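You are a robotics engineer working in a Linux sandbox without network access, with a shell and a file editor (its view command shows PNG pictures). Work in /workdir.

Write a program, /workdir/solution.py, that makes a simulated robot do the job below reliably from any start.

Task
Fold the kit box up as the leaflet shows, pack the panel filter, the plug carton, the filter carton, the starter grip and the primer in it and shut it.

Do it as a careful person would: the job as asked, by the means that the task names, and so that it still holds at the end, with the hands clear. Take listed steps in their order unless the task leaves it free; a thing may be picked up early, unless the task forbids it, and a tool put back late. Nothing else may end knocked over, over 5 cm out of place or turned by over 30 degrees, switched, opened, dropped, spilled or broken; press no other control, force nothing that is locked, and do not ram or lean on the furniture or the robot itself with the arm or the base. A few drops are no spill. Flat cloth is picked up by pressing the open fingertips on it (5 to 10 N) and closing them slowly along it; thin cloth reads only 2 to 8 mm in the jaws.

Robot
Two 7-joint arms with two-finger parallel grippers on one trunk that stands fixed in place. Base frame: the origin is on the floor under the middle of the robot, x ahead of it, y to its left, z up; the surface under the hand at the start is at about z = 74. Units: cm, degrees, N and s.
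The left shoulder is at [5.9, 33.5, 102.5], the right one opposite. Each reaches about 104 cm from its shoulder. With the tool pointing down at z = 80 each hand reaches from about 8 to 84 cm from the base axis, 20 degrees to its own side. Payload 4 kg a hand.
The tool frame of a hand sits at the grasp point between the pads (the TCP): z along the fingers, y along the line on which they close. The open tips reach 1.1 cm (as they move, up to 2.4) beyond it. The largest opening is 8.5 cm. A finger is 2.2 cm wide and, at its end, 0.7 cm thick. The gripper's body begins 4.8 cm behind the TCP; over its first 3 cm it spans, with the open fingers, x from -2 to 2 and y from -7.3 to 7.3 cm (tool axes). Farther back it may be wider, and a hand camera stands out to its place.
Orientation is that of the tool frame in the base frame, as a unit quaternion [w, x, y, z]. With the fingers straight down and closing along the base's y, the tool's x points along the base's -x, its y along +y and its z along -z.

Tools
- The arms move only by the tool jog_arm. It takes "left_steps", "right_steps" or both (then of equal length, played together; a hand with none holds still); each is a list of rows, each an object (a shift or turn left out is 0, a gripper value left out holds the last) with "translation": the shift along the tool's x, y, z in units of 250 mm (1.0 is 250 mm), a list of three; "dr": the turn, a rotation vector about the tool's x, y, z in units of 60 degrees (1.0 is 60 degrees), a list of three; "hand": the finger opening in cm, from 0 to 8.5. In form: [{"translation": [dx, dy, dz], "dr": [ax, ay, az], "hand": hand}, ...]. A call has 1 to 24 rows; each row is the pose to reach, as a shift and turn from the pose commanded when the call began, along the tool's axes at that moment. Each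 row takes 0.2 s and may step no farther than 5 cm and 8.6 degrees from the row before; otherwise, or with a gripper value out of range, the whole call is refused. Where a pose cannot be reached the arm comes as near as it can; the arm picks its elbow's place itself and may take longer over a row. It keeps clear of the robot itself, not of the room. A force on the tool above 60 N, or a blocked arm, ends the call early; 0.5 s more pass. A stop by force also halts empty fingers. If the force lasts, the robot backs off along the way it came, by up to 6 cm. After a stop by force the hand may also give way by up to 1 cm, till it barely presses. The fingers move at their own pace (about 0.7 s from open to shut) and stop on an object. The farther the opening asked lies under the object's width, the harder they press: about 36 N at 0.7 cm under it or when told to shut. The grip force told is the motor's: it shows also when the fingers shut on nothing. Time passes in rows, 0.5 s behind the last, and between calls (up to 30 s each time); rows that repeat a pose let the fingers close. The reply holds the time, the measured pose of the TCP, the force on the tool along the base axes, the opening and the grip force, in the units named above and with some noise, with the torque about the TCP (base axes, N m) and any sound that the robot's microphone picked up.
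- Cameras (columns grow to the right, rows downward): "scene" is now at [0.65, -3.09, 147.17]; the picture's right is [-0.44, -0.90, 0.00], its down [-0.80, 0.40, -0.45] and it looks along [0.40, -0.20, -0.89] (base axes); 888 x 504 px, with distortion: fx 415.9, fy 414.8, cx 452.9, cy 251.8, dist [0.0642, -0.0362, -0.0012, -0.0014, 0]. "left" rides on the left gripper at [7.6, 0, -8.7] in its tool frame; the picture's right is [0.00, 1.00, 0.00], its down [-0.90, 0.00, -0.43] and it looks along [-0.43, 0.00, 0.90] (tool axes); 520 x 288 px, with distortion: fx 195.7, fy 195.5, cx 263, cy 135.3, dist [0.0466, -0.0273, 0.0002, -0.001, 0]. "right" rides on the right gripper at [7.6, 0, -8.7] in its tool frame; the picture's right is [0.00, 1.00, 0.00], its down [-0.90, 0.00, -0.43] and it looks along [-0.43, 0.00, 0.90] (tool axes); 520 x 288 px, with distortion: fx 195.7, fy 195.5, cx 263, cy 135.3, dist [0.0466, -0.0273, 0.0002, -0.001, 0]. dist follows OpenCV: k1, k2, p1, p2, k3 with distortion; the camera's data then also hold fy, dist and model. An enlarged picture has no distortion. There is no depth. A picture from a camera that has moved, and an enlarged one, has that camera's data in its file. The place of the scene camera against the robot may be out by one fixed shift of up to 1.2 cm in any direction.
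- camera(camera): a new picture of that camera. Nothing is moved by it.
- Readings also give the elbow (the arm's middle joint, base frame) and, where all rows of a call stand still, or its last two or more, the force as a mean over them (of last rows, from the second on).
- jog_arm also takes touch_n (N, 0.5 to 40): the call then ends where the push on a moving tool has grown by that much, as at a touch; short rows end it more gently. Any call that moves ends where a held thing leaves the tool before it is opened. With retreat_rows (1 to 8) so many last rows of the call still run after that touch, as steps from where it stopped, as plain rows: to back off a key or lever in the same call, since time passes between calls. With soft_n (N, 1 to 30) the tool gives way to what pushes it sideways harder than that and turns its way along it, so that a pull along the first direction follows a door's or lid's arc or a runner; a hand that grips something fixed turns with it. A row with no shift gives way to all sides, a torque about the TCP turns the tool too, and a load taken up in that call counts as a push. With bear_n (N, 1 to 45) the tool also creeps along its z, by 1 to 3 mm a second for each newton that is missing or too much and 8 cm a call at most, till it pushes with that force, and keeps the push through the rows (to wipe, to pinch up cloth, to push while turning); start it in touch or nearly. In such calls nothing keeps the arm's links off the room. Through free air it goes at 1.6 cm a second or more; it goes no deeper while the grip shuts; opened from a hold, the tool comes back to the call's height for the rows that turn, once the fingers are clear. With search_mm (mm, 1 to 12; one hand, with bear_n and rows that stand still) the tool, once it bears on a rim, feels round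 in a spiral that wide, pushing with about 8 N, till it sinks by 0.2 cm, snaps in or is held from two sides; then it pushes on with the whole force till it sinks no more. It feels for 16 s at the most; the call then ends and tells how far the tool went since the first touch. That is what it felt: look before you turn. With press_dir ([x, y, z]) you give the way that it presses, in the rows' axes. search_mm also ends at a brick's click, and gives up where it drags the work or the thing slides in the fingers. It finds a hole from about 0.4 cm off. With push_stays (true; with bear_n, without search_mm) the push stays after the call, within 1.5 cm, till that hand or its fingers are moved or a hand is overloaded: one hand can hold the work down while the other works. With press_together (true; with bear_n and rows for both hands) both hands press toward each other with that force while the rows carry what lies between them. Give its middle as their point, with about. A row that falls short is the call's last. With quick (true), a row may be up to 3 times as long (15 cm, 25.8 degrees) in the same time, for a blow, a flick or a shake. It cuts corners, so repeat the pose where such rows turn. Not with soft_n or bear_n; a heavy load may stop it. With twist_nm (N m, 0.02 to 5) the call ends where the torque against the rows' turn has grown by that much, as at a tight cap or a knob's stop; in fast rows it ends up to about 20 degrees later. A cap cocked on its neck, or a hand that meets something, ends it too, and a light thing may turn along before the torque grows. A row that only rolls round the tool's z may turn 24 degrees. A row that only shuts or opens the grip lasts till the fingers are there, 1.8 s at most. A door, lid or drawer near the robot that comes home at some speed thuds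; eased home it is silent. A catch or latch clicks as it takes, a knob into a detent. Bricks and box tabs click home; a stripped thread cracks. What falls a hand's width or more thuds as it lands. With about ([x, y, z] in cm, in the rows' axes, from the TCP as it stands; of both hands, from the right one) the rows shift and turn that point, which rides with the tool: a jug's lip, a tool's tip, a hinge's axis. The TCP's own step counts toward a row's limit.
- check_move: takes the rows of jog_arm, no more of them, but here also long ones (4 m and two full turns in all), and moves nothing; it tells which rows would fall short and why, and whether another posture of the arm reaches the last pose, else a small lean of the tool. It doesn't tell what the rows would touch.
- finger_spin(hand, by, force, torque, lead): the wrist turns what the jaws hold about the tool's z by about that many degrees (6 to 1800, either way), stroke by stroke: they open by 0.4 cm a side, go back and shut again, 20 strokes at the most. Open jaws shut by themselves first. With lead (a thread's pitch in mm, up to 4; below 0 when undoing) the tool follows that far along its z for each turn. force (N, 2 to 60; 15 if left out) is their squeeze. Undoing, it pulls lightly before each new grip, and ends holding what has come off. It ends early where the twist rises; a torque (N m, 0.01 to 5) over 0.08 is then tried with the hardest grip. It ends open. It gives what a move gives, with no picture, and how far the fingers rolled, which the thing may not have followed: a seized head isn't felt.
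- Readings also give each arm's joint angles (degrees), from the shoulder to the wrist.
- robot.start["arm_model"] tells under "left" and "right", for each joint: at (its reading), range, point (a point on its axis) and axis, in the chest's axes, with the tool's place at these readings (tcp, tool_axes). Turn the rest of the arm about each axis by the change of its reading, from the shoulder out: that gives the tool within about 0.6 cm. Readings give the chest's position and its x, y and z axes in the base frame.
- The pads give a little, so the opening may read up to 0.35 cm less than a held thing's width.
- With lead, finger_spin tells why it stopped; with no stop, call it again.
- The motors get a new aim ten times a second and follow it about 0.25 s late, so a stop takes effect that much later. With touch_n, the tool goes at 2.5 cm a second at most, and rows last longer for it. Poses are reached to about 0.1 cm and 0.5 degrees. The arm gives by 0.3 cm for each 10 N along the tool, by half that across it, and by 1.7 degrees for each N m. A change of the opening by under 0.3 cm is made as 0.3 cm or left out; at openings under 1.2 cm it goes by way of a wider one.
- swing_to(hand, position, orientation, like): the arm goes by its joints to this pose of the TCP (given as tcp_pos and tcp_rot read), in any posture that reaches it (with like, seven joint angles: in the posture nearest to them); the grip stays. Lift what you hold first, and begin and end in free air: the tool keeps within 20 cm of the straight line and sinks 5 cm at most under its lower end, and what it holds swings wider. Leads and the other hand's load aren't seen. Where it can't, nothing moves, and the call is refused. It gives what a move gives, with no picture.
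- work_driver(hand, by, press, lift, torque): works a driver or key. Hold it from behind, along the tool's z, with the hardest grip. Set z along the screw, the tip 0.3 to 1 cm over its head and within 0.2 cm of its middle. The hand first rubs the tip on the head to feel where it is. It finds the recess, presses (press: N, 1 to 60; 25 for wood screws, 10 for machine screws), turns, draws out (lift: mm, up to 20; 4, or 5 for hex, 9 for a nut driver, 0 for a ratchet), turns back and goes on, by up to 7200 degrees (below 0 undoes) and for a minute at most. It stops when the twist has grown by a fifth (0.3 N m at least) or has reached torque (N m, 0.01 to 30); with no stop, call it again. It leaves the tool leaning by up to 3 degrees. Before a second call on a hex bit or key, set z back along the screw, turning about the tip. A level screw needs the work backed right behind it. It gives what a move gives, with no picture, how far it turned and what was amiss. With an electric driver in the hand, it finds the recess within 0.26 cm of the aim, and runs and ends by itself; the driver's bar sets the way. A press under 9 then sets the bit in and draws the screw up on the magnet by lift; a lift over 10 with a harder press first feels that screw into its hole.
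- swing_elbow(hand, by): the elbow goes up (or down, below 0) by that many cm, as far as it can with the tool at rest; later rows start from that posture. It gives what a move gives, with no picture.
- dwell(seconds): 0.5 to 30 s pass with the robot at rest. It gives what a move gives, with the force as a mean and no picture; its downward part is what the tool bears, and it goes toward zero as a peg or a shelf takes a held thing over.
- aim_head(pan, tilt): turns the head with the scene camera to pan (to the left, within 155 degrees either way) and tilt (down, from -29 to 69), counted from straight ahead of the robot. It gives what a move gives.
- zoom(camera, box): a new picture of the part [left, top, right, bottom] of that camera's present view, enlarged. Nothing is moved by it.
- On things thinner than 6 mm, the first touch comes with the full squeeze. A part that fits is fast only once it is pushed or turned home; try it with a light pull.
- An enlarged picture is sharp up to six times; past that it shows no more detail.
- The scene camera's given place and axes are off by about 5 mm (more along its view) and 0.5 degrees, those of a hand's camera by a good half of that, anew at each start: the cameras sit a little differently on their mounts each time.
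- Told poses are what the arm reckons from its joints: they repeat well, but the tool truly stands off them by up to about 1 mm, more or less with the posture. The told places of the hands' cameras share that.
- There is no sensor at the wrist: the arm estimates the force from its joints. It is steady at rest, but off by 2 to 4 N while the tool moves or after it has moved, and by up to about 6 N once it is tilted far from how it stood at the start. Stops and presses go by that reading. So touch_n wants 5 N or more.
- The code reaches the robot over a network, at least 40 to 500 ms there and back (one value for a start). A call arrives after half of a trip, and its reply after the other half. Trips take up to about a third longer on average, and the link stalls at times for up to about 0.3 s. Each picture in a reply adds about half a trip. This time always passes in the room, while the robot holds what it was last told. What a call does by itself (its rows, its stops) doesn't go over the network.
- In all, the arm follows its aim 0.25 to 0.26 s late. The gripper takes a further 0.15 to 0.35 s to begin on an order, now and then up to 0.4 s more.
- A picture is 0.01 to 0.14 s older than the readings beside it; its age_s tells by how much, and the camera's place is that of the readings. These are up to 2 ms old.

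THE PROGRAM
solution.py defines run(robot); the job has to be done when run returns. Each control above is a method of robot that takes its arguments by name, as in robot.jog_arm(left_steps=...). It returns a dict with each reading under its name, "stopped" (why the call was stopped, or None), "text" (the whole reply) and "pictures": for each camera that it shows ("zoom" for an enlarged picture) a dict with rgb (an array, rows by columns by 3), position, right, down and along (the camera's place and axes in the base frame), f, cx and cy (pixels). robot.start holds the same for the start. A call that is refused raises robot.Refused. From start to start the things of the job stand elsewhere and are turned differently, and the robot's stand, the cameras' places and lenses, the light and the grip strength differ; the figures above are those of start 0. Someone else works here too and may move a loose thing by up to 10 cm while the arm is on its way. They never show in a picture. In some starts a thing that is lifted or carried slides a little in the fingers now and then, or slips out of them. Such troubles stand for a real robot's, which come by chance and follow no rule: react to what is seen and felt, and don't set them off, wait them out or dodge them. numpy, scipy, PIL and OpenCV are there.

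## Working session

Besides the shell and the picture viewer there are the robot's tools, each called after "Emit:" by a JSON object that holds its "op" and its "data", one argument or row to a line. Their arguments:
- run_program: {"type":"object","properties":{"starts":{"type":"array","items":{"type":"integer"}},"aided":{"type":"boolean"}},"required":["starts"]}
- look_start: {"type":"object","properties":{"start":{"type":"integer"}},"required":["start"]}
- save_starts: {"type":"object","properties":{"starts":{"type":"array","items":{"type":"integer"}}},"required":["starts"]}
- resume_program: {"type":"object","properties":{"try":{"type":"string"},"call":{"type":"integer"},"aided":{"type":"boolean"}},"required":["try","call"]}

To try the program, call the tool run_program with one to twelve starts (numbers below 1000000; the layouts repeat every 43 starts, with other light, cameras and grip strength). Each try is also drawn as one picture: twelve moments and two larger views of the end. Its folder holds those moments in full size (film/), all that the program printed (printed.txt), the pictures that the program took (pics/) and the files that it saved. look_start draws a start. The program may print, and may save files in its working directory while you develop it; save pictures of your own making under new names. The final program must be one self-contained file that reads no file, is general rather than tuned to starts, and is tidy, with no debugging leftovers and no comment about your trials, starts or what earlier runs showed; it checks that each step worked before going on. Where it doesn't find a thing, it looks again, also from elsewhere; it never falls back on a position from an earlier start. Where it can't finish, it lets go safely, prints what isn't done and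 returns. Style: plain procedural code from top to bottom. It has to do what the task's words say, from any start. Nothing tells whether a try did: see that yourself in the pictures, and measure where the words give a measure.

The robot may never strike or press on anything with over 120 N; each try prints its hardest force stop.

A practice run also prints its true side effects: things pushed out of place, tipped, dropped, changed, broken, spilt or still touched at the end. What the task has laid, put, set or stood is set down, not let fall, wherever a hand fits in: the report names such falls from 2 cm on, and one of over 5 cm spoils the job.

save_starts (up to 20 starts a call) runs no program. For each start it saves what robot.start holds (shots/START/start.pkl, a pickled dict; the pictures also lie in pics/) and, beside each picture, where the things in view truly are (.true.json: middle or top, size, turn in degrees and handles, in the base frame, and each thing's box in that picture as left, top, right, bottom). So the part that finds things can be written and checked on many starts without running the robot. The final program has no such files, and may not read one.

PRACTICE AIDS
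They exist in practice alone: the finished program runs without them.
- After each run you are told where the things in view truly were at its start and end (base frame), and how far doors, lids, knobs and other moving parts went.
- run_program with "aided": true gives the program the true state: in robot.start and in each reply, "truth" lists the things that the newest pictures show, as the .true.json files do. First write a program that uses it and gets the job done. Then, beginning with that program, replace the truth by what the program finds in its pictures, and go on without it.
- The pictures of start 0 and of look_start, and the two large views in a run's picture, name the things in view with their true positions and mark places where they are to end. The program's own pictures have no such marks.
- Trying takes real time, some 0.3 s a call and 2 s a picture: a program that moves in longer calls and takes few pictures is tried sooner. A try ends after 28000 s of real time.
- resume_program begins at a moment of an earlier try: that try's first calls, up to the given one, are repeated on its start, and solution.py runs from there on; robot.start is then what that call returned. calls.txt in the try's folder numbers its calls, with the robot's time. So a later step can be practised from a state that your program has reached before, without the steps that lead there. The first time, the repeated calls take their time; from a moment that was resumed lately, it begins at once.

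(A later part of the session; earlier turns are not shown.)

```bash
cd /workdir && cat dev/f1_head.py dev/f4_move.py
```

```text
"""Fold the kit box, pack the five parts in it and shut it.

Lengths are in cm, angles in degrees and forces in N. The box frame has its origin on the table
under the middle of the box's floor, X to the right, Y towards the lid and Z up.
"""
import re
from functools import partial

import cv2
import numpy as np
from scipy.ndimage import binary_fill_holes, map_coordinates, maximum_filter1d
from scipy.optimize import least_squares
from scipy.spatial import cKDTree
from scipy.spatial.distance import cdist
from scipy.spatial.transform import Rotation

TABLE = 74.0
CARD = 0.3
SIDE = {'left': -1, 'right': 1}
OTHER = {'left': 'right', 'right': 'left'}
USUAL_JOINTS = [-65, 25, -40, 100, 15, 60, 65]


def mirrored(half):
    return half + [(-x, y) for x, y in half[::-1]]


# Panel: (parent, a point on its crease, the crease's direction, its outline in the flat blank).
PANELS = {
    'floor': (None, (0, 0), (1, 0), mirrored([(9.65, -7.17), (9.65, 7.15)])),
    'front wall': ('floor', (0, -7.17), (-1, 0), mirrored([(9.75, -7.17), (9.75, -12.09)])),
    'wall top': ('front wall', (0, -12.09), (-1, 0), mirrored([(9.35, -12.09), (9.35, -12.73)])),
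    'inner wall': ('wall top', (0, -12.73), (-1, 0), mirrored(
        [(3.5, -17.45), (3.7, -17.8), (6.8, -17.8), (7.0, -17.45), (9.05, -17.45), (9.35, -12.73)])),
    'back wall': ('floor', (0, 7.15), (1, 0), mirrored([(9.62, 7.15), (9.62, 12.05)])),
    'lid': ('back wall', (0, 12.05), (1, 0), mirrored([(9.18, 12.05), (9.18, 25.31)])),
    'flap': ('lid', (0, 25.31), (1, 0), mirrored([(8.65, 25.31), (7.55, 29.45)])),
}
RIGHT_PANELS = {
    'side': ('floor', (9.65, 0), (0, -1), [(9.65, -6.82), (14.55, -6.82), (14.55, 6.82), (9.65, 6.82)]),
    'front ear': ('side', (0, -6.82), (-1, 0),
                  [(9.95, -6.82), (14.35, -6.82), (14.35, -10.75), (13.35, -12.75), (9.95, -12.75)]),
    'back ear': ('side', (0, 6.82), (1, 0),
                 [(9.95, 6.82), (14.35, 6.82), (14.35, 10.45), (13.35, 12.45), (9.95, 12.45)]),
    'wing': ('lid', (9.18, 0), (0, -1), [(9.18, 12.65), (10.2, 12.8), (11.3, 13.7), (12.4, 15.2),
                                         (13.3, 17.1), (13.3, 23.1), (9.18, 24.7)]),
}
PANELS.update({
    f'{hand} {name}': (f'{hand} side' if parent == 'side' else parent, (s * px, py), (ax, s * ay),
                       [(s * x, y) for x, y in outline])
    for hand, s in SIDE.items()
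    for name, (parent, (px, py), (ax, ay), outline) in RIGHT_PANELS.items()})

# Part: its length, width and height as it lies.
PARTS = {'plug carton': (8.0, 2.2, 2.2), 'starter grip': (6.8, 3.2, 1.8), 'panel filter': (7.0, 4.8, 2.0),
         'filter carton': (6.2, 3.0, 2.2), 'primer': (2.8, 2.8, 2.2)}

# Part: where it goes in the box (X, Y, direction of its length), in the order of packing.
SLOTS = {'plug carton': (-4.0, 3.6, 0), 'starter grip': (4.2, 3.15, 0), 'panel filter': (-4.6, -1.6, 90),
         'filter carton': (5.3, -2.0, 90), 'primer': (0.8, -1.7, 0)}

# What each stage of the work needs round the box; all but 'front' also count mirrored.
#   spots:  rectangles (X, X, Y, Y) on the table that the fingers need free
#   wrists: the places that the wrists of the leading and of the helping hand must reach
#   balls:  room (X, Y, Z, radius) that the hands take up, to be kept off the leaflet
#   front:  (Y, least distance from the table's edge, least distance ahead of the robot)
STAGES = {
    'first side': {'spots': [(14, 16.3, -1.2, 1.2)],
                   'wrists': ([(12, 0, 34.5)], [(20, 0, 29)]),
                   'balls': [(0, 0, 10, 10)],
                   'front': (-17.8, 0, 0)},
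    'walls': {'spots': [(14, 16.5, -1.2, 1.2), (0, 1.2, -19.4, -17)],
              'wrists': ([(9, 13, 34.5), (0, -26.2, 32)], [(9, 13, 34.5)]),
              'balls': [(17, 9, 14, 12), (24, 0, 30, 13)],
              'front': (-17.8, 0, 34)},
    'lid': {'spots': [(13, 15.3, 18.8, 21.2), (0, 2.7, 29, 31.4), (0, 12, -10, 7)],
            'wrists': ([(14.5, 20, 38), (1.5, 30.5, 38)], [(14.5, 20, 38)]),
            'balls': [(13, 22, 12, 12), (20, 20, 30, 8), (24, -6, 26, 12)],
            'front': (-7.3, -2, 33)},
    'shutting': {'spots': [(0, 12, -10, 7), (0, 11, 7, 25)],
                 'wrists': ([(14, 26.5, 47)], [(28.6, -17, 28)]),
                 'balls': [(8, 26, 28, 12), (24, -8, 24, 13)],
                 'front': (-7.3, 4, 36)},
}

# What is known so far: the robot's last readings, the commanded poses, the cameras' mount errors,
# the table's colour in each camera, the box's pose and folds, and the places of the other things.
known = {}


# ---------------------------------------------------------------- geometry

def unit(v):
    v = np.asarray(v, float)
    return v / np.linalg.norm(v, axis=-1, keepdims=True)


def between(start, goal, t):
    return np.asarray(start) + t * (np.asarray(goal) - start)


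def cos(a):
    return np.cos(np.radians(a))


def sin(a):
    return np.sin(np.radians(a))


def rot(axis, angle):
    return Rotation.from_rotvec(unit(axis) * angle, degrees=True).as_matrix()


def frame(position, axes=np.eye(3)):
    pose = np.eye(4)
    pose[:3, :3], pose[:3, 3] = axes, position
    return pose


def raised(pose, by):
    return frame(pose[:3, 3] + [0, 0, by], pose[:3, :3])


def carry(pose, points):
    return np.asarray(points, float) @ pose[:3, :3].T + pose[:3, 3]


def on_table(place):
    """The frame of a place (x, y, yaw) on the table."""
    return frame([place[0], place[1], TABLE], rot([0, 0, 1], place[2]))


def crease(name, angle):
    _, point, direction, _ = PANELS[name]
    point, turn = np.array([*point, CARD / 2]), rot([*direction, 0], angle)
    return frame(point - turn @ point, turn)


def panel_frames(place, folds):
    """Where each panel of the flat blank goes; with 'tipped' the tray is raised instead of the lid."""
    frames = {None: on_table(place)}
    if folds.get('tipped'):
        frames[None] = frames[None] @ crease('back wall', -folds['back wall'])
    for name, (parent, *_) in PANELS.items():
        frames[name] = frames[parent] @ crease(name, folds[name]) if folds.get(name) else frames[parent]
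    return frames


def around(outline, step):
    """Points along a closed outline, and the outline's direction at each."""
    corners = np.array(outline, float)
    points, directions = [], []
    for a, b in zip(corners, np.roll(corners, -1, 0)):
        count = max(1, round(np.linalg.norm(b - a) / step))
        points += [a + (b - a) * (i + 0.5) / count for i in range(count)]
        directions += [unit(b - a)] * count
    return np.array(points), np.array(directions)


def at_height(points, z):
    return np.column_stack([points, np.full(len(points), z)])


RIMS = {name: around(panel[3], 0.6) for name, panel in PANELS.items()}


def balls_along(a, b, radius):
    centres = np.linspace(a, b, 2 + int(2 * np.linalg.norm(np.subtract(a, b)) / radius))
    return at_height(centres, radius)


def reach(width):
    """How far the fingertips stand beyond the TCP at this opening."""
    return np.sqrt(5.715 ** 2 - (width / 2 - 0.5) ** 2) - 3.315


def finger_balls(width):
    """Balls (x, y, z, radius; tool frame) that stand for the fingers and their links."""
    h, end = width / 2, reach(width)
    chains = [((h + 0.65, end - 0.6), (h + 0.65, end - 4.2), 0.5, 0.65),
              ((h + 0.8, end - 4.5), (h + 2.5, end - 5.2), 1.1, 0.7), ((h + 2.3, end - 5.3), (4.9, -6.8), 0.5, 1.2)]
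    return np.vstack([balls_along((p * x, q * a[0], a[1]), (p * x, q * b[0], b[1]), radius)
                      for a, b, x, radius in chains for p in (-1, 1) for q in (-1, 1)])


HAND_BALLS = np.vstack([balls_along((0, -2, -7), (0, 2, -7), 2.3), balls_along((0, 0, -11.5), (0, 0, -31), 4.6),
                        balls_along((7.8, 0, -10.2), (5, 0, -13), 2.5), balls_along((5, -2.5, -16), (5, 2.5, -16), 2.7)])


def shoulder(hand):
    return np.array([5.9, -33.5 * SIDE[hand], 102.5])


# ---------------------------------------------------------------- moving the hands

def note(reply):
    if 'left_tcp_pos' in reply:
        known['reading'] = reply
        known['clicks'] += sum(line.count('click') for line in reply['text'].splitlines() if line.startswith('heard'))
    return reply


def measured(hand):
    w, x, y, z = known['reading'][hand + '_tcp_rot']
    return frame(known['reading'][hand + '_tcp_pos'], Rotation.from_quat([x, y, z, w]).as_matrix())


def opening(hand):
    return float(np.clip(known['reading'][hand + '_grip_width'], 0, 8.5))


def squeeze(hand):
    return known['reading'][hand + '_finger_force']


def force(hand):
    """The force on a hand, along the box's axes."""
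    return on_table(known['box'])[:3, :3].T @ known['reading'][hand + '_contact_force']


def fingertip(hand):
    """Where the middle between a hand's fingertips is, in the box frame."""
    return carry(np.linalg.inv(on_table(known['box'])) @ measured(hand), [0, 0, reach(opening(hand))])


def lean(right=0.0, back=0.0, camera=(0, 1, 0)):
    """Tool axes that point down and by these angles towards +X and +Y, with the camera on the given side."""
    z = unit([sin(right) / cos(right), sin(back) / cos(back), -1])
    x = unit(camera - z * (z @ camera))
    return np.column_stack([x, np.cross(z, x), z])


def tip(point, axes, width=0.0, place=None):
    """The TCP's pose that puts the fingertips at a point of the box frame (or of another place's frame)."""
    return on_table(known['box'] if place is None else place) @ frame(point - axes[:, 2] * reach(width), axes)


def rows_between(starts, goals, step, turn):
    """Poses from the starts to the goals, equally many for each hand and none too far from the last."""
    shifts = {hand: goals[hand][:3, 3] - starts[hand][:3, 3] for hand in goals}
    turns = {hand: Rotation.from_matrix(starts[hand][:3, :3].T @ goals[hand][:3, :3]).as_rotvec() for hand in goals}
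    count = max(int(np.ceil(max(np.linalg.norm(shifts[hand]) / step, np.degrees(np.linalg.norm(turns[hand])) / turn,
                                0.5) - 1e-6)) for hand in goals)
    return [{hand: frame(starts[hand][:3, 3] + shifts[hand] * t,
                         starts[hand][:3, :3] @ Rotation.from_rotvec(turns[hand] * t).as_matrix()) for hand in goals}
            for t in np.arange(1, count + 1) / count]


def jog_row(start, pose, width):
    change = np.linalg.inv(start) @ pose
    row = {'translation': (change[:3, 3] / 25).tolist(),
           'dr': (Rotation.from_matrix(change[:3, :3]).as_rotvec(degrees=True) / 60).tolist()}
    return row if width is None else {**row, 'hand': float(width)}


def move_both(paths, step=3.0, turn=8.0, hold=0, **options):
    """Move hands along their paths: lists of poses or of (pose, opening). Tells whether a touch ended it."""
    aims = known['aims']
    rows, last = [], dict(aims)
    for i in range(max(len(path) for path in paths.values())):
        stops = {hand: path[min(i, len(path) - 1)] for hand, path in paths.items()}
        stops = {hand: stop if isinstance(stop, tuple) else (stop, None) for hand, stop in stops.items()}
        goals = {hand: stop[0] for hand, stop in stops.items()}
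        rows += [{hand: (row[hand], stops[hand][1]) for hand in row} for row in rows_between(last, goals, step, turn)]
        last = goals
    rows += rows[-1:] * hold
    for first in range(0, len(rows), 24):
        batch = rows[first:first + 24]
        steps = {hand + '_steps': [jog_row(aims[hand], *row[hand]) for row in batch] for hand in paths}
        reply = note(known['robot'].jog_arm(**steps, **options))
        aims.update({hand: batch[-1][hand][0] for hand in paths})
        if reply['stopped'] or 'out of reach' in reply['text']:
            resting = {hand: [aims[hand]] for hand in SIDE
                       if reply['stopped'] and hand not in paths and hand not in known['holding']}
            aims.update({hand: measured(hand) for hand in (*paths, *resting)})
            lost = re.search(r'row (\d+).*left the tool', reply['text'])
            if lost and not known['carried']:
                # Only card has slid off a finger: the other hand presses again, and the move goes on.
                if resting:
                    move_both(resting, step=0.6, hold=1)
                rest = rows[min(first + int(lost[1]), len(rows) - 1):]
                return move_both({hand: [row[hand] for row in rest] for hand in paths}, step, turn, **options)
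            if lost or (reply['stopped'] and 'touch_n' in options):
                return True
            raise RuntimeError(reply['stopped'] or 'a pose is out of reach')
    return False


def move(hand, path, **options):
    return move_both({hand: path}, **options)


def grip(hand, width, hold=1):
    move(hand, [(known['aims'][hand], width)], hold=hold)


def heading(hand, axes):
    """The camera's side in the base frame: 0 towards the robot, 90 inward, 180 away, 270 outward."""
    x = axes[:, 0] - axes[2, 0] / (axes[2, 2] - 1) * (axes[:, 2] - [0, 0, 1])
    return (SIDE[hand] * (180 - np.degrees(np.arctan2(x[1], x[0]))) + 35) % 360 - 35


def headed(hand, angle, z=(0, 0, -1)):
    """Tool axes along z with the camera at this heading."""
    z = unit(z)
    x = np.array([-cos(angle), SIDE[hand] * sin(angle), 0])
    x = x - (x @ z) / (1 - z[2]) * (z - [0, 0, 1])
    return np.column_stack([x, np.cross(z, x), z])


def clearance(things, pose, width):
    balls = np.vstack([finger_balls(width), HAND_BALLS])
    return (things.query(carry(pose, balls[:, :3]), distance_upper_bound=12)[0] - balls[:, 3]).min()


def off_leaflet(poses):
    """The first of these poses in which a hand keeps well off the leaflet, else the one that keeps farthest off."""
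    leaflet = cKDTree(known['leaflet'])
    return max(poses, key=lambda pose: min(6, clearance(leaflet, pose, 8.5)))


def headroom(pose, things):
    """How far a hand in this pose has to rise to pass over these points."""
    balls = np.vstack([finger_balls(0), finger_balls(8.5), HAND_BALLS])
    centres, radii = carry(pose, balls[:, :3]), balls[:, 3:] + 1.5
    below = cdist(centres[:, :2], things[:, :2]) < radii
    return np.max(below * (things[:, 2] + radii - centres[:, 2:]), initial=0)


def flight(hand, goal, height=9):
    """A path up to at least this height above the table, across and over the box, and down to the goal.

    The hand turns the way that does not wind the wrist up, at the end that is farther from the leaflet.
    """
    start = known['aims'][hand]
    ends = np.array([[*pose[:2, 3], max(pose[2, 3], TABLE + height)] for pose in (start, goal)])
    first, last = (heading(hand, pose[:3, :3]) for pose in (start, goal))
    room = cKDTree(known['leaflet']).query(ends)[0]
    turning = [0, 1] if room.min() > 18 else [0.5, 1] if room[0] < room[1] else [0, 0.5]
    count = max(2, int(np.linalg.norm(ends[1] - ends[0]) / 4) + 1, int(abs(last - first) / 7.5) + 1)
    path = []
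    for t in np.arange(count + 1) / count:
        u = np.interp(t, turning, [0, 1])
        path.append(frame(between(*ends, t), headed(hand, between(first, last, u), between(start[:3, 2], goal[:3, 2], u))))
    things = box_points()[::2] if 'box' in known else np.zeros((0, 3))
    rises = maximum_filter1d([headroom(pose, things) for pose in path], 3)
    return [raised(pose, rise) for pose, rise in zip(path, rises)] + [goal]


def travel(hand, goal, width=None, height=9, hold=1):
    """Take a hand through free air to a pose; later moves are reckoned from where it has truly come to rest."""
    path = flight(hand, goal, height)
    move(hand, path[:1] + [(pose, width) for pose in path[1:]], step=4.5, hold=hold)
    known['aims'][hand] = measured(hand)


def beside_box(hand):
    axes = headed(hand, np.clip(heading(hand, known['aims'][hand][:3, :3]), 90, 250))
    place = carry(on_table(known['box']), [SIDE[hand] * 24, -6, 18])
    return off_leaflet([frame(place - [nearer, 0, 0], axes) for nearer in range(0, 21, 4)])


def beside_table(hand):
    axes = headed(hand, np.clip(heading(hand, known['aims'][hand][:3, :3]), 90, 180))
    return off_leaflet([frame([x, -53 * SIDE[hand], TABLE + 21], axes) for x in (41, 37, 33)])


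def unwind(hand):
    """Swing an arm beside the table into its usual posture: elbow up and a little out, wrist mid-way."""
    pose = frame([38, -53 * SIDE[hand], TABLE + 26], headed(hand, 135))
    x, y, z, w = Rotation.from_matrix(pose[:3, :3]).as_quat()
    note(known['robot'].swing_to(hand=hand, position=pose[:3, 3].tolist(), orientation=[w, x, y, z], like=USUAL_JOINTS))
    known['aims'][hand] = measured(hand)


def park(*hands, where=beside_box):
    """Lift these hands off the work and take them out of the way and out of the picture."""
    move_both({hand: flight(hand, where(hand), 11) for hand in hands}, step=4.5, hold=1)
    for hand in hands:
        known['aims'][hand] = measured(hand)
        known['holding'].discard(hand)


def stow(*hands):
    """Park these hands beside the table, and bring an arm that has got twisted back to its usual posture."""
    park(*hands, where=beside_table)
    for hand in hands:
        joints = known['reading'][hand + '_joint angles']
        if abs(joints[2] - USUAL_JOINTS[2]) > 35 or abs(joints[4]) > 60 or joints[5] < 15:
            unwind(hand)


def lower(hand, goal):
    """Go down the last stretch to a pose that should be free; stop and rise again if it is not."""
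    start = known['aims'][hand]
    if move(hand, [goal], step=0.5, hold=1, touch_n=9):
        move(hand, [start])
        raise RuntimeError('something is in the way of the %s hand' % hand)
```

```bash
cd /workdir && cat dev/f2_vis.py dev/f3_parts.py
```

```text
# ---------------------------------------------------------------- pictures

def placed(picture, error):
    """The picture with its camera's place corrected by a mount error (shift and turn, own axes)."""
    axes = unit([picture['right'], picture['down'], picture['along']]).T
    return {**picture, 'eye': picture['position'] + axes @ error[:3],
            'axes': axes @ Rotation.from_rotvec(error[3:6], degrees=True).as_matrix()}


def prepared(picture, camera):
    """Add the camera's corrected place, what the arms hide, and the colours against the table's."""
    picture = {**placed(picture, known['mounts'][camera]), 'camera': camera}
    picture['hidden'] = hidden_by_arms(picture)
    logs = np.log(cv2.GaussianBlur(picture['rgb'].astype(np.float32), (0, 0), 0.7) + 4)
    if camera not in known['greys']:
        bench = at_height(around([(35, -45), (85, -45), (85, 45), (35, 45)], 2)[0], TABLE)
        seen = logs[(painted(picture, [bench]) > 0) & ~picture['hidden']]
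        warmth = seen[:, 0] - seen[:, 2]
        known['greys'][camera] = np.median(seen[warmth < np.percentile(warmth, 15) + 0.2], 0)
    logs = logs - known['greys'][camera]
    picture['warmth'] = logs[..., 0] - logs[..., 2]
    picture['green'] = logs[..., 1] - (logs[..., 0] + logs[..., 2]) / 2
    picture['light'] = logs.mean(-1)
    picture['card'] = np.clip((picture['warmth'] - 0.08) / 0.24, 0, 1) * (picture['warmth'] < 0.8)
    return picture


def project(picture, points):
    local = (np.asarray(points, float) - picture['eye']) @ picture['axes']
    depth = np.maximum(local[..., 2], 0.5)
    x, y = local[..., 0] / depth, local[..., 1] / depth
    if picture.get('dist') is not None:
        k1, k2, p1, p2, k3 = picture['dist']
        r2 = np.minimum(x * x + y * y, 2.6)
        gain = 1 + k1 * r2 + k2 * r2 ** 2 + k3 * r2 ** 3
        x, y = (x * gain + 2 * p1 * x * y + p2 * (r2 + 2 * x * x),
                y * gain + 2 * p2 * x * y + p1 * (r2 + 2 * y * y))
    return np.stack([picture['cx'] + picture['f'] * x, picture['cy'] + picture.get('fy', picture['f']) * y], -1)


def sample(layer, pixels, outside=0.0):
    return map_coordinates(np.asarray(layer, np.float32), [pixels[..., 1], pixels[..., 0]], order=1, cval=outside)


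def painted(picture, polygons):
    """A mask of these polygons in space as the picture would show them."""
    mask = np.zeros(picture['rgb'].shape[:2], np.uint8)
    for polygon in polygons:
        cv2.fillPoly(mask, [np.round(np.clip(project(picture, polygon), -4e3, 4e3) * 8).astype(np.int32)], 1, shift=3)
    return mask


def hidden_by_arms(picture):
    """A mask of the arms, each taken as a chain of balls."""
    mask = np.zeros(picture['rgb'].shape[:2], np.uint8)
    for hand in SIDE:
        tool, elbow = measured(hand), known['reading'][hand + '_elbow']
        balls = finger_balls(opening(hand))
        if picture['camera'] != hand:
            arm = np.vstack([balls_along(carry(tool, [0, 0, -31]), elbow, 7), balls_along(elbow, shoulder(hand), 7)])
            balls = np.vstack([balls, HAND_BALLS, np.column_stack([carry(np.linalg.inv(tool), arm[:, :3]), arm[:, 3]])])
        centres = carry(tool, balls[:, :3])
        depths = (centres - picture['eye']) @ picture['axes'][:, 2]
        for pixel, depth, radius in zip(project(picture, centres), depths, balls[:, 3] * 1.1 + 0.3):
            if depth > radius:
                cv2.circle(mask, tuple(int(v) for v in pixel), int(radius * picture['f'] / depth), 1, -1)
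    return mask > 0


def look(camera):
    reply = note(known['robot'].camera(camera=camera))
    known['views'][camera] = {key: value for key, value in reply['pictures'][camera].items() if key != 'rgb'}
    return prepared(reply['pictures'][camera], camera)


def look_closer(points):
    """An enlarged picture from the scene camera that holds these points."""
    view = known['views']['scene']
    pixels = project(placed(view, known['mounts']['scene']), points)
    middle = (pixels.max(0) + pixels.min(0)) / 2
    half = max(np.ptp(pixels[:, 0]) / 1.76, np.ptp(pixels[:, 1])) / 2 * np.array([1.76, 1])
    low, high = np.maximum(middle - half, 0), np.minimum(middle + half, known['scene size'])
    reply = note(known['robot'].zoom(camera='scene', box=[int(v) for v in (*low, *high)]))
    return prepared(reply['pictures']['zoom'], 'scene')


def top_view(picture, layer, xs, ys, z):
    """A layer of the picture laid out on the level plane z; rows run along x, columns along y."""
    grid = np.stack(np.broadcast_arrays(xs[:, None], ys[None, :], z), -1)
    return sample(layer, project(picture, grid))


# ---------------------------------------------------------------- finding the box

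def box_faces(place, folds):
    frames = panel_frames(place, folds)
    faces = []
    for name, panel in PANELS.items():
        low, high = (carry(frames[name], at_height(panel[3], z)) for z in (0, CARD))
        faces += [low, high] + [[low[i - 1], low[i], high[i], high[i - 1]] for i in range(len(low))]
    return faces


def card_votes(picture):
    return np.where(picture['hidden'], 0, 2 * picture['card'] - 1).astype(np.float32)


def search_box(picture, folds, yaws):
    """The place at which the box's shadow figure covers the most card and the least else."""
    step, half = 0.4, 90
    xs, ys = np.arange(-6, 116, step), np.arange(-76, 76, step)
    votes = top_view(picture, card_votes(picture), xs, ys, TABLE)
    around_here = known.get('box', (50, 0))
    best = (-np.inf, None)
    for yaw in yaws:
        figure = np.zeros((2 * half + 1, 2 * half + 1), np.uint8)
        for face in box_faces([*around_here[:2], yaw], folds):
            rays = np.array(face) - picture['eye']
            spots = picture['eye'] + rays * (TABLE - picture['eye'][2]) / rays[:, 2:]
            cv2.fillPoly(figure, [np.round((spots[:, :2] - around_here[:2]) / step + half)[:, ::-1].astype(np.int32)], 1)
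        fringe = cv2.dilate(figure, np.ones((9, 9), np.uint8))
        scores = cv2.matchTemplate(votes, 2 * figure.astype(np.float32) - fringe, cv2.TM_CCORR)
        i, j = np.unravel_index(scores.argmax(), scores.shape)
        if scores[i, j] > best[0]:
            best = (scores[i, j], np.array([xs[i + half], ys[j + half], yaw]))
    return best[1]


def edge_marks(picture, place, folds, span):
    """Pair the box's outer edges with the card's edges in the picture, up to span cm away.

    Gives the panels, the points on them, the pixels found, the edges' normals, and the share of
    the edges in view that was found.
    """
    frames = panel_frames(place, folds)
    figure = cv2.morphologyEx(painted(picture, box_faces(place, folds)), cv2.MORPH_CLOSE, np.ones((3, 3)))
    names, points, pixels, normals = [], [], [], []
    for name, (rim, directions) in RIMS.items():
        low, high = (project(picture, carry(frames[name], at_height(rim, z))) for z in (0, CARD))
        ahead = project(picture, carry(frames[name], at_height(rim + 0.1 * directions, 0))) - low
        for turn in (1, -1):
            normal = turn * unit(ahead[:, ::-1] * [1, -1] + 1e-9)
            upper = ((high - low) * normal).sum(1) > 0
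            names += [name] * len(rim)
            points.append(at_height(rim, upper * CARD))
            pixels.append(np.where(upper[:, None], high, low))
            normals.append(normal)
    names, points, pixels, normals = np.array(names), np.vstack(points), np.vstack(pixels), np.vstack(normals)
    scale = picture['f'] / np.linalg.norm(frames[None][:3, 3] - picture['eye'])
    steps = np.arange(-round(2 * span * scale) - 6, round(2 * span * scale) + 7) / 2
    lines = pixels[:, None] + steps[:, None] * normals[:, None]
    model = sample(figure, lines)
    outer = (model[:, steps >= 1.5].max(1) < 0.5) & (model[:, steps <= -1.5].min(1) > 0.5)
    outer &= sample(picture['hidden'], lines, 1).max(1) == 0
    card = sample(picture['card'], lines)
    offsets = (card.sum(1) - len(steps) / 2) / 2
    mismatch = np.abs(card - (steps < offsets[:, None])).sum(1) / 2
    found = outer & (card[:, :3].min(1) > 0.7) & (card[:, -3:].max(1) < 0.3) & (mismatch < 1.5 + 0.1 * span * scale)
    pixels = pixels + offsets[:, None] * normals
    return names[found], points[found], pixels[found], normals[found], found.sum() / max(outer.sum(), 1)


def edge_errors(picture, place, folds, marks):
    names, points, pixels, normals, _ = marks
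    frames = panel_frames(place, folds)
    spots = np.zeros_like(points)
    for name in set(names):
        spots[names == name] = carry(frames[name], points[names == name])
    return ((project(picture, spots) - pixels) * normals).sum(1)


def calibrate(pictures, place):
    """Fit the flat blank's place and the three cameras' mount errors to all these pictures at once."""
    cameras = list(known['mounts'])
    doubts = np.array([[0.8 if camera == 'scene' else 0.3] * 3 + [0.5 if camera == 'scene' else 0.3] * 3 + [1]
                       for camera in cameras])

    def corrected(values):
        errors = dict(zip(cameras, values[3:].reshape(doubts.shape)))
        return [(placed(p, errors[p['camera']]), errors[p['camera']][6]) for p in pictures]

    def misfit(values):
        return np.concatenate([edge_errors(p, values[:3], {}, m) + blur for (p, blur), m in zip(corrected(values), marks)]
                              + [values[3:] / doubts.ravel()])

    values = np.r_[place, np.zeros(doubts.size)]
    for span in (4, 3, 2, 1, 0.5, 0.4):
        marks = [edge_marks(p, values[:3], {}, span) for p, _ in corrected(values)]
        values = least_squares(misfit, values, loss='soft_l1').x
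    if min(m[4] for m in marks) < 0.7 or np.median(np.abs(misfit(values))) > 0.6:
        raise RuntimeError('the pictures of the blank do not agree')
    known['box'] = values[:3]
    known['mounts'] = dict(zip(cameras, values[3:].reshape(doubts.shape)[:, :6]))


def fit_box(picture, place, folds):
    """Refine the box's place; the folds that are not flat may give a little. Also tells how well it fits."""
    loose = [name for name, angle in folds.items() if angle]
    start = values = np.r_[place, [folds[name] for name in loose]]
    doubts = np.r_[1, 1, 4, np.full(len(loose), 1.5)]

    def bent(values):
        return {**folds, **dict(zip(loose, values[3:]))}

    def misfit(values):
        return np.append(edge_errors(picture, values[:3], bent(values), marks), (values - start) / doubts)

    for span in (1.5, 0.8, 0.4):
        marks = edge_marks(picture, values[:3], bent(values), span)
        values = least_squares(misfit, values, loss='soft_l1', x_scale=doubts, max_nfev=8).x
    return values[:3], marks[4] * min(1, len(marks[0]) / 40)


def fold_scores(picture, name, choices):
    """How well each choice of folds explains the card's outline and a panel's dark cut edges."""
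    middle = carry(panel_frames(known['box'], known['folds'])[name], [*np.mean(PANELS[name][3], 0), 0])
    scale = picture['f'] / np.linalg.norm(middle - picture['eye'])
    size = 2 * round(0.35 * scale) + 1
    cuts = cv2.morphologyEx(picture['light'].astype(np.float32), cv2.MORPH_BLACKHAT, np.ones((size, size)))
    cuts = cv2.GaussianBlur(np.minimum(cuts, 0.5) * ~picture['hidden'] * (picture['card'] > 0.5), (0, 0), 0.1 * scale)
    votes = card_votes(picture)
    scores = []
    for choice in choices:
        folds = {**known['folds'], **choice}
        rim = carry(panel_frames(known['box'], folds)[name], at_height(RIMS[name][0], CARD / 2))
        scores.append((votes * painted(picture, box_faces(known['box'], folds))).sum() / scale ** 2
                      + 2 * sample(cuts, project(picture, rim)).sum())
    return np.array(scores)


def fit_folds(pictures, name, choices):
    known['folds'].update(choices[sum(fold_scores(picture, name, choices) for picture in pictures).argmax()])
    return known['folds'][name]


def fold_angle(pictures, name, low, high):
    """How far a panel stands in these pictures; it is also remembered."""
    return fit_folds(pictures, name, [{name: angle} for angle in range(low, high + 1, 2)])


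def box_points(margin=0.0, place=None):
    """Points all over the box, and as far round it as the margin."""
    frames = panel_frames(known['box'] if place is None else place, known['folds'])
    points = np.vstack([carry(frames[name], at_height(between(rim.mean(0), rim[::skip], size), CARD / 2))
                        for name, (rim, _) in RIMS.items() for size, skip in ((1, 1), (0.66, 3), (0.33, 6))])
    shifts = {(dx, dy, 0) for dx in (-margin, margin) for dy in (-margin, margin)}
    return np.vstack([points + shift for shift in shifts])


def locate_box():
    """Measure where the box is now, with a hand's camera if an arm hides it. Gives the scene camera's picture."""
    picture = look_closer(box_points(4))
    place, fit = fit_box(picture, known['box'], known['folds'])
    for hand in SIDE:
        if fit < 0.5 and np.linalg.norm(measured(hand)[:2, 3] - known['box'][:2]) < 22:
            place, fit = fit_box(look(hand), known['box'], known['folds'])
    if fit < 0.5:
        place = search_box(look('scene'), known['folds'], known['box'][2] + np.arange(-45, 46, 3))
        picture = look_closer(box_points(4, place))
        place, fit = fit_box(picture, place, known['folds'])
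    if fit < 0.4:
        raise RuntimeError('the box is not seen as it should be')
    known['box'] = place
    return picture




# ---------------------------------------------------------------- finding the parts and the leaflet

def in_box(place):
    """A place on the table, told in the box frame."""
    return np.append(carry(np.linalg.inv(on_table(known['box'])), [*place[:2], TABLE])[:2], place[2] - known['box'][2])


def floor_under(place):
    """How far above the table a thing rests at this place."""
    x, y, _ = in_box(place)
    return CARD if abs(x) < 9.5 and abs(y) < 7 else 0.0


def ray_hits(picture, pixels, z):
    """Where the rays through these pixels meet the level plane z."""
    lens = np.array([[picture['f'], 0, picture['cx']], [0, picture.get('fy', picture['f']), picture['cy']], [0, 0, 1]])
    dist = np.array(picture['dist'] if picture.get('dist') is not None else np.zeros(5), float)
    flat = cv2.undistortPoints(np.asarray(pixels, float).reshape(-1, 1, 2), lens, dist)[:, 0]
    rays = at_height(flat, 1) @ picture['axes'].T
    return picture['eye'] + rays * (z - picture['eye'][2]) / np.minimum(rays[:, 2:], -0.05)


def block(x0, x1, y0, y1, z0, z1, bevel=0.0):
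    corners = np.array([(x, y, z) for x in (x0, x1) for y in (y0, y1) for z in (z0, z1)])
    inward = bevel * np.sign(corners.mean(0) - corners)
    return np.vstack([corners + inward * keep for keep in 1 - np.eye(3)])


def part_pieces(name):
    """The coloured shape of a part, as convex pieces about the middle of its foot."""
    length, width, height = PARTS[name]
    if name == 'primer':
        return [np.array([(r * cos(a), r * sin(a), z) for a in range(0, 360, 20)
                          for r, z in ((1.15, 0.3), (1.15, 1.05), (1.0, 1.6), (0.6, 2.02), (0, 2.15))])]
    if name == 'starter grip':
        return [block(-3.4, 3.4, -0.2, 1.6, 0, height, 0.3), block(-0.75, 0.75, -1.6, 0, 0.1, height - 0.1, 0.3)]
    return [block(-length / 2, length / 2, -width / 2, width / 2, 0, height)]


def close_to(mask, size):
    """The pixels on and round the solid patches of a mask."""
    solid = cv2.morphologyEx(mask.astype(np.uint8), cv2.MORPH_OPEN, np.ones((3, 3)))
    return cv2.dilate(solid, np.ones((size, size))) > 0


def part_masks(picture, name):
    """Where the picture has a part's colour, judged more and less strictly."""
    warmth, green, light = picture['warmth'], picture['green'], picture['light']
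    red = (warmth > 0.5) & (green < -0.27 * warmth) & (green < -0.2)
    orange = [(warmth > least) & (green < -0.03) & ~close_to(red, 7) for least in (0.62, 0.45, 0.3)]
    if name == 'primer':
        return [red]
    if name == 'plug carton':
        return [(warmth < -least) & (green < 0.2) for least in (0.4, 0.22)]
    if name == 'filter carton':
        return [(green > least) & (warmth < 0.3) for least in (0.3, 0.17)]
    if name == 'starter grip':
        in_filter = binary_fill_holes(cv2.dilate(orange[0].astype(np.uint8), np.ones((3, 3))))
        grey = (np.abs(warmth) < 0.22) & (np.abs(green) < 0.15) & ~in_filter
        tops = [grey & (light < most) for most in (-0.2, -0.32, -0.42, -0.5, -0.58, -0.68)]
        card_tinted = close_to(tops[0], 9) & (warmth > 0.2) & ~in_filter
        return tops + [tops[0] | (card_tinted & (light < most)) for most in (-0.6, -0.8, -1.05)]
    return orange


def fit_part(picture, name, contour, z):
    """The place that gives a part this outline in the picture, and how well the two overlap."""
    pieces = part_pieces(name)
    corners = np.vstack(pieces)
    directions = np.array([(cos(a), sin(a)) for a in range(0, 360, 10)]).T
    extents = (contour @ directions).max(0)

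    def seen(points, place):
        return project(picture, carry(on_table(place), points) + [0, 0, z])

    def errors(values):
        return np.append((seen(corners, values) @ directions).max(0) + values[3] - extents, values[3])

    spots = ray_hits(picture, contour, TABLE + z + PARTS[name][2] / 2)[:, :2]
    fits = [least_squares(errors, [*spots.mean(0), yaw, 0], x_scale=[1, 1, 10, 1], max_nfev=15)
            for yaw in range(0, {'primer': 1, 'starter grip': 360}.get(name, 180), 45)]
    place = min(fits, key=lambda fit: fit.cost).x[:3]
    blob, model = np.zeros((2, *picture['light'].shape), np.uint8)
    cv2.fillPoly(blob, [contour if name == 'starter grip' else cv2.convexHull(contour)], 1)
    for piece in pieces:
        cv2.fillPoly(model, [cv2.convexHull(np.round(seen(piece, place)).astype(np.int32))], 1)
    return place, (blob & model).sum() / (blob | model).sum()


def outlines(picture, name):
    """The outlines of the patches that have a part's colour and are in full view."""
    blind = cv2.dilate(picture['hidden'].astype(np.uint8), np.ones((3, 3)), borderValue=1)
    for mask in part_masks(picture, name):
        mask = (mask & ~picture['hidden']).astype(np.uint8)
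        if name in ('starter grip', 'primer'):
            mask = cv2.morphologyEx(mask, cv2.MORPH_OPEN, np.ones((3, 3)))
        mask = cv2.morphologyEx(mask, cv2.MORPH_CLOSE, np.ones((5, 5)))
        for contour in cv2.findContours(mask, cv2.RETR_LIST, cv2.CHAIN_APPROX_NONE)[0]:
            if len(contour) >= 16 and blind[contour[:, 0, 1], contour[:, 0, 0]].mean() < 0.05:
                yield contour[:, 0]


def find_part(picture, name):
    """The place (x, y, yaw) of a part that lies in full view on the table or in the box, or None."""
    length, width, height = PARTS[name]
    last_seen = known['parts'].get(name, np.zeros(3))
    best = (None, 0.72)
    for contour in outlines(picture, name):
        spots = ray_hits(picture, contour, TABLE + height / 2)[:, :2]
        area = cv2.contourArea(cv2.convexHull(spots.astype(np.float32)))
        x, y = spots.mean(0)
        if 0.3 < area / (length * width) < 3.5 and known['edge'] - 1 < x < 100 and abs(y) < 70:
            place, overlap = fit_part(picture, name, contour, floor_under([x, y, 0]))
            expected = np.linalg.norm(place[:2] - last_seen[:2]) < 2
            best = max(best, (place, overlap + 0.08 * expected), key=lambda fit: fit[1])
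    return best[0]


def find_leaflet(picture):
    """Points on the standing leaflet, raised from the line on which its white face meets the table."""
    xs, ys = np.arange(30, 110, 0.5), np.arange(-65, 65, 0.5)
    white = (picture['light'] > 0.25) & (np.abs(picture['warmth']) < 0.25) & ~picture['hidden']
    mask = (top_view(picture, white, xs, ys, TABLE) > 0.5).astype(np.uint8)
    mask = binary_fill_holes(cv2.morphologyEx(mask, cv2.MORPH_CLOSE, np.ones((7, 7)))).astype(np.uint8)
    mask = cv2.morphologyEx(mask, cv2.MORPH_OPEN, np.ones((3, 3)))
    points = [np.array([[200.0, 0, TABLE]])]
    for contour in cv2.findContours(mask, cv2.RETR_EXTERNAL, cv2.CHAIN_APPROX_NONE)[0]:
        hull = cv2.approxPolyDP(cv2.convexHull(contour), 2, True)[:, 0]
        if cv2.contourArea(hull) < 600:
            continue
        corners = np.column_stack([xs[hull[:, 1]], ys[hull[:, 0]]])
        for a, b in zip(corners, np.roll(corners, -1, 0)):
            inward = unit((b - a)[::-1] * [1, -1])
            inward *= np.sign(inward @ (corners.mean(0) - a))
            if inward[0] > 0.7 and np.linalg.norm(b - a) > 10:
                points += [at_height(np.linspace(a, b, 25) + depth * inward, TABLE + min(29, 4.3 * depth, 2.3 * (20 - depth)))
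                           for depth in np.r_[0:7:0.4, 7:20:0.8]]
    return np.vstack(points)


def find_table_edge(picture):
    """How far ahead the table begins: the farthest step up in brightness in front of the work."""
    xs = np.arange(15, 42, 0.25)
    table = np.where(picture['card'] > 0.3, 0, picture['light'])
    light = np.median(top_view(picture, table, xs, np.arange(-35.0, 35), TABLE), 1)
    steps = np.flatnonzero(light[3:] - light[:-3] > 0.25)
    return xs[steps.max() + 1] if len(steps) else xs[0]
```

```bash
cd /workdir && cat dev/dbg.py; cat sm lg ed.py; ls dev runs | head -150
```

```text
# ================= development harness (not part of the final program)
import pickle, copy, time, base64, sys
RESUME = None
STOP = None
TRIES = 4
DBG = {'n': 0, 'snaps': {}, 'truth': {}, 'fresh': {}, 'k': 0, 'log': open('log.txt', 'w'), 'jlog': open('joints.txt', 'w')}
def dlog(*a): print(DBG['n'], *a, file=DBG['log'], flush=True)
def r1(v, d=1): return np.round(np.asarray(v, float), d).tolist()
def short(n): return ''.join(w[0] for w in n.split())
def snap(): return copy.deepcopy({k: v for k, v in known.items() if k not in ('robot', 'reading')})
class Proxy:
    def __init__(s, robot): s.r = robot; s.start = robot.start; s.Refused = robot.Refused
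    def __getattr__(s, k):
        def f(**kw):
            DBG['snaps'][DBG['n']] = pickle.dumps({a: b for a, b in snap().items() if a != 'leaflet'}); DBG['n'] += 1
            r = getattr(s.r, k)(**kw)
            if r.get('pictures'):
                DBG['fresh'] = {t['name']: t for t in r.get('truth') or []}; DBG['truth'].update(DBG['fresh'])
            ex = [l for l in r['text'].split('\n') if l.startswith(('stopped', 'heard')) or 'out of reach' in l]
            if ex: dlog('  TXT', ' / '.join(ex)[:260])
            if k == 'swing_to' or k == 'jog_arm' and 'box' not in known: print(DBG['n'], k, *[f"{h[0]} {r1(r[h + '_tcp_pos'], 0)} j{r1(r[h + '_joint angles'], 0)} e{r1(r[h + '_elbow'], 0)}" for h in SIDE], file=DBG['jlog'], flush=True)
            if k == 'jog_arm' and 'box' in known:
                known['reading'] = r; st = [f.name for f in __import__('traceback').extract_stack()]
                who = [x for x in st if x not in ('f', 'move', 'move_both', 'w', '<module>')][-2:]
                print(DBG['n'], '/'.join(who), *[f"{h[0]} {r1(r[h + '_tcp_pos'], 0)} h{heading(h, measured(h)[:3, :3]):.0f} j{r1(r[h + '_joint angles'], 0)} e{r1(r[h + '_elbow'], 0)}" for h in SIDE if h + '_steps' in kw], file=DBG['jlog'], flush=True)
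                dlog('   .', '/'.join(who), *[f"{h[0]}{r1(fingertip(h))} F{r1(force(h), 0)} w{r[h + '_grip_width']}/{r[h + '_finger_force']:.0f}" for h in SIDE if h + '_steps' in kw or h in known['holding'] or 'press_tabs_home' in who])
            return r
        return f
def tfolds(): return {n[8:].replace('left lid wing', 'left wing').replace('right lid wing', 'right wing').replace('lid flap', 'flap'): t['now'] for n, t in DBG['fresh'].items() if 'now' in t}
def keep(tag, picture, **more):
    DBG['k'] += 1; name = f"v{DBG['n']:03d}_{DBG['k']}_{tag}"
    raw = {k: v for k, v in picture.items() if k not in ('rgb', 'warmth', 'green', 'light', 'card', 'hidden')}
    pickle.dump(dict(picture=raw, png=cv2.imencode('.png', picture['rgb'])[1], known={a: b for a, b in snap().items() if a != 'leaflet'},
                     reading={k: v for k, v in known['reading'].items() if k.startswith(('left_', 'right_'))}, truth=DBG['fresh'], **more), open(name + '.pkl', 'wb'))
def wrap(name, after):
    g = globals()[name]
    def w(*a, **k):
        r = g(*a, **k); after(r, *a, **k); return r
    globals()[name] = w
def _loc(pic):
    b = DBG['fresh'].get('kit box'); o = f"LOC {r1(known['box'])}"
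    if b:
        c = carry(panel_frames(known['box'], known['folds'])['floor'], [0, 0, .15])
        o += f" err{r1(c - b['centre'])} yaw{known['box'][2] - b['yaw']:.1f} | " + ' '.join(f"{short(n)}={a:.0f}" for n, a in tfolds().items() if abs(a) > 1.5)
    dlog(o)
wrap('locate_box', _loc)
wrap('fit_box', lambda r, p, place, folds: (keep('fit', p, place=place), dlog(f'   fit {r[1]:.2f}') if r[1] < 0.8 else 0))
DBG['each'] = []
wrap('fold_scores', lambda r, p, n, angles: (DBG['each'].append(f"{p['camera']}:{list(angles[r.argmax()].values())}"), keep('ang', p, name=n, angles=angles)))
wrap('fit_folds', lambda r, ps, n, c: (dlog(f"ANG {n} {r} true {tfolds().get(n)}", *DBG['each']), DBG['each'].clear()))
def _part(r, p, n, z=0):
    t = DBG['fresh'].get(n)
    if DBG.get('lastpic') != DBG['n']: DBG['lastpic'] = DBG['n']; keep('parts', p)
    if r is None:
        if t and p['camera'] == 'scene': dlog('PART', n, 'missed in scene')
        elif t and np.linalg.norm(np.array(t['centre'][:2]) - measured(p['camera'])[:2, 3]) < 6: dlog('PART', n, 'missed under hand')
    elif t:
        e = np.linalg.norm(r[:2] - t['centre'][:2]); a = 0 if n == 'primer' else (r[2] - t['yaw'] + 90) % 180 - 90
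        if e > 0.25 or abs(a) > 2.5: dlog(f"PART {n} {p['camera']} err {e:.2f} {a:.1f} tilt {t['tilt']}")
wrap('find_part', _part)
wrap("choose_place", lambda r, st, b: dlog('PLACE', r1(known['box']), '->', r1(r[0]), [str(x) for x in r[1]], 'edge', known['edge']))
wrap('plan_grasp', lambda r, n, l=False: dlog('GRASP', n, r and (r[0], r1(r[1][:3, 3]), round(heading(r[0], r[1][:3, :3])), r1(r[1][:3, 2], 2), r[2], r[3])))
wrap('in_hand', lambda r, h, n, held: dlog('HELD', n, r, *(lambda t: [r1(carry(np.linalg.inv(measured(h)), t['centre']) - carry(held, [0, 0, PARTS[n][2] / 2])), t['tilt']] if t else [])(DBG['fresh'].get(n))))
wrap('well_packed', lambda r, n: dlog('PACKED', n, r, r1(in_box(known['parts'][n]))))
wrap('calibrate', lambda r, p, pl: dlog('CAL', {c: r1(v, 2) for c, v in known['mounts'].items()}))
_print = print
def print(*a, **k):
    if 'file' not in k: _print(DBG['n'], *a); dlog('PRINT', *a)
    else: _print(*a, **k)
def run(robot):
    p = Proxy(robot); begin(p); first = 0
    def step_of(i, what, step):
        def s():
            DBG['tries'] = DBG.get('tries', {}); DBG['tries'][i] = DBG['tries'].get(i, 0) + 1
            if DBG['tries'][i] > TRIES: raise SystemExit
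            dlog('=== STEP', i, what, f"t={known['reading'].get('t', 0):.0f}"); known['step'] = i; step()
        return what, s
    try:
        if RESUME:
            if 'left_tcp_pos' not in robot.start: known['reading'] = robot.dwell(seconds=0.5); DBG['n'] += 1
            known.update(RESUME['known']); known['holding'] = set(known['holding']); DBG['n'] += RESUME['n']; first = RESUME['step']
        if 'custom' in globals(): custom()
        else: work_through([step_of(i, *s) for i, s in enumerate(STEPS)][first:STOP])
    except SystemExit: print('stopped by harness')
    finally:
        DBG['snaps'][DBG['n']] = pickle.dumps({a: b for a, b in snap().items() if a != 'leaflet'})
        pickle.dump({'snaps': DBG['snaps'], 'leaflet': known['leaflet']}, open('states.pkl', 'wb')); print(f"end t={known['reading'].get('t', 0):.0f}")
#!/bin/bash
# short digest of runs: troubles, placements, odd stops
for d in /workdir/runs/$1*; do echo "## $(basename $d)"; grep -E "PRINT|PLACE|TXT|False|missed" $d/log.txt | grep -v "heard: click, click\|force on the tool changed" | cut -c1-170 | sed 's/\.0\b//g; s/; the commanded pose.*//'; done
#!/bin/bash
# ./lg RUN [all]: show a run's log
f=$(ls -d /workdir/runs/$1*|head -1)/log.txt
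if [ "$2" = all ]; then cut -c1-230 $f | sed 's/\.0\b//g'; elif [ -n "$2" ]; then awk -v a=$2 -v b=${3:-9999} '$1>=a && $1<=b' $f | cut -c1-230 | sed 's/\.0\b//g'; else grep -v '   \. ' $f | cut -c1-230| sed 's/\.0\b//g'; fi
import glob,re,sys
def rep(a,b,n=1):
    hits=[f for f in sorted(glob.glob('/workdir/dev/f[0-9]_*.py'))+['/workdir/dev/dbg.py'] if a in open(f).read()]
    assert len(hits)==1 and (open(hits[0]).read().count(a)==1 or n==0),(hits,a[:80])
    s=open(hits[0]).read(); open(hits[0],'w').write(s.replace(a,b))
def fn(name,new):
    "replace a whole top-level function (new may hold several, or be empty)"
    for f in sorted(glob.glob('/workdir/dev/f[0-9]_*.py')):
        s=open(f).read(); m=re.search(r'^def %s\(.*?(?=\n\n\n|\n*\Z)'%name,s,re.S|re.M)
        if m:
            open(f,'w').write(s[:m.start()]+new.strip('\n')+s[m.end():] if new else s[:m.start()]+s[m.end()+3:]); return
    raise SystemExit('no '+name)
dev:
c1.py
c2.py
c3.py
c4.py
dbg.py
e1.py
e2.py
e3.py
f1_head.py
f2_vis.py
f3_parts.py
f4_move.py
f5_pack.py
f6_job.py
geo.py
lib0.py
model.py
mont.py
off.py
rect.py
tray.py

runs:
002_start6
003_start6
004_start6
005_start6
006_start6
007_start6
008_start6
009_start6
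010_start6
011_start6
012_start6
013_start6
014_start6
015_start6
016_start6
017_start6
018_start6
019_start6
020_start6
021_start6
022_start6
023_start6
024_start6
025_start6
026_start6
027_start6
028_start6
029_start6
030_start6
031_start6
032_start6
033_start6
034_start6
035_start6
036_start6
037_start12
037_start18
037_start3
037_start4
037_start9
038_start6
039_start6
040_start6
041_start6
042_start6
043_start6
044_start0
044_start13
044_start3
045_start13
046_start0
046_start13
046_start3
047_start13
048_start13
049_start11
049_start13
049_start4
049_start9
050_start11
050_start9
051_start12
051_start16
051_start19
051_start4
051_start7
052_start1
052_start16
052_start2
052_start4
052_start5
052_start7
053_start4
054_start4
055_start5
056_start4
057_start10
057_start14
057_start15
057_start17
057_start18
057_start2
057_start7
057_start8
058_start15
059_start15
060_start15
061_start17
062_start15
062_start17
062_start43
062_start47
062_start50
062_start57
063_start47
```

```bash
cd /workdir && ./mk stop=6 tries=3
```

```text
(no output)
```

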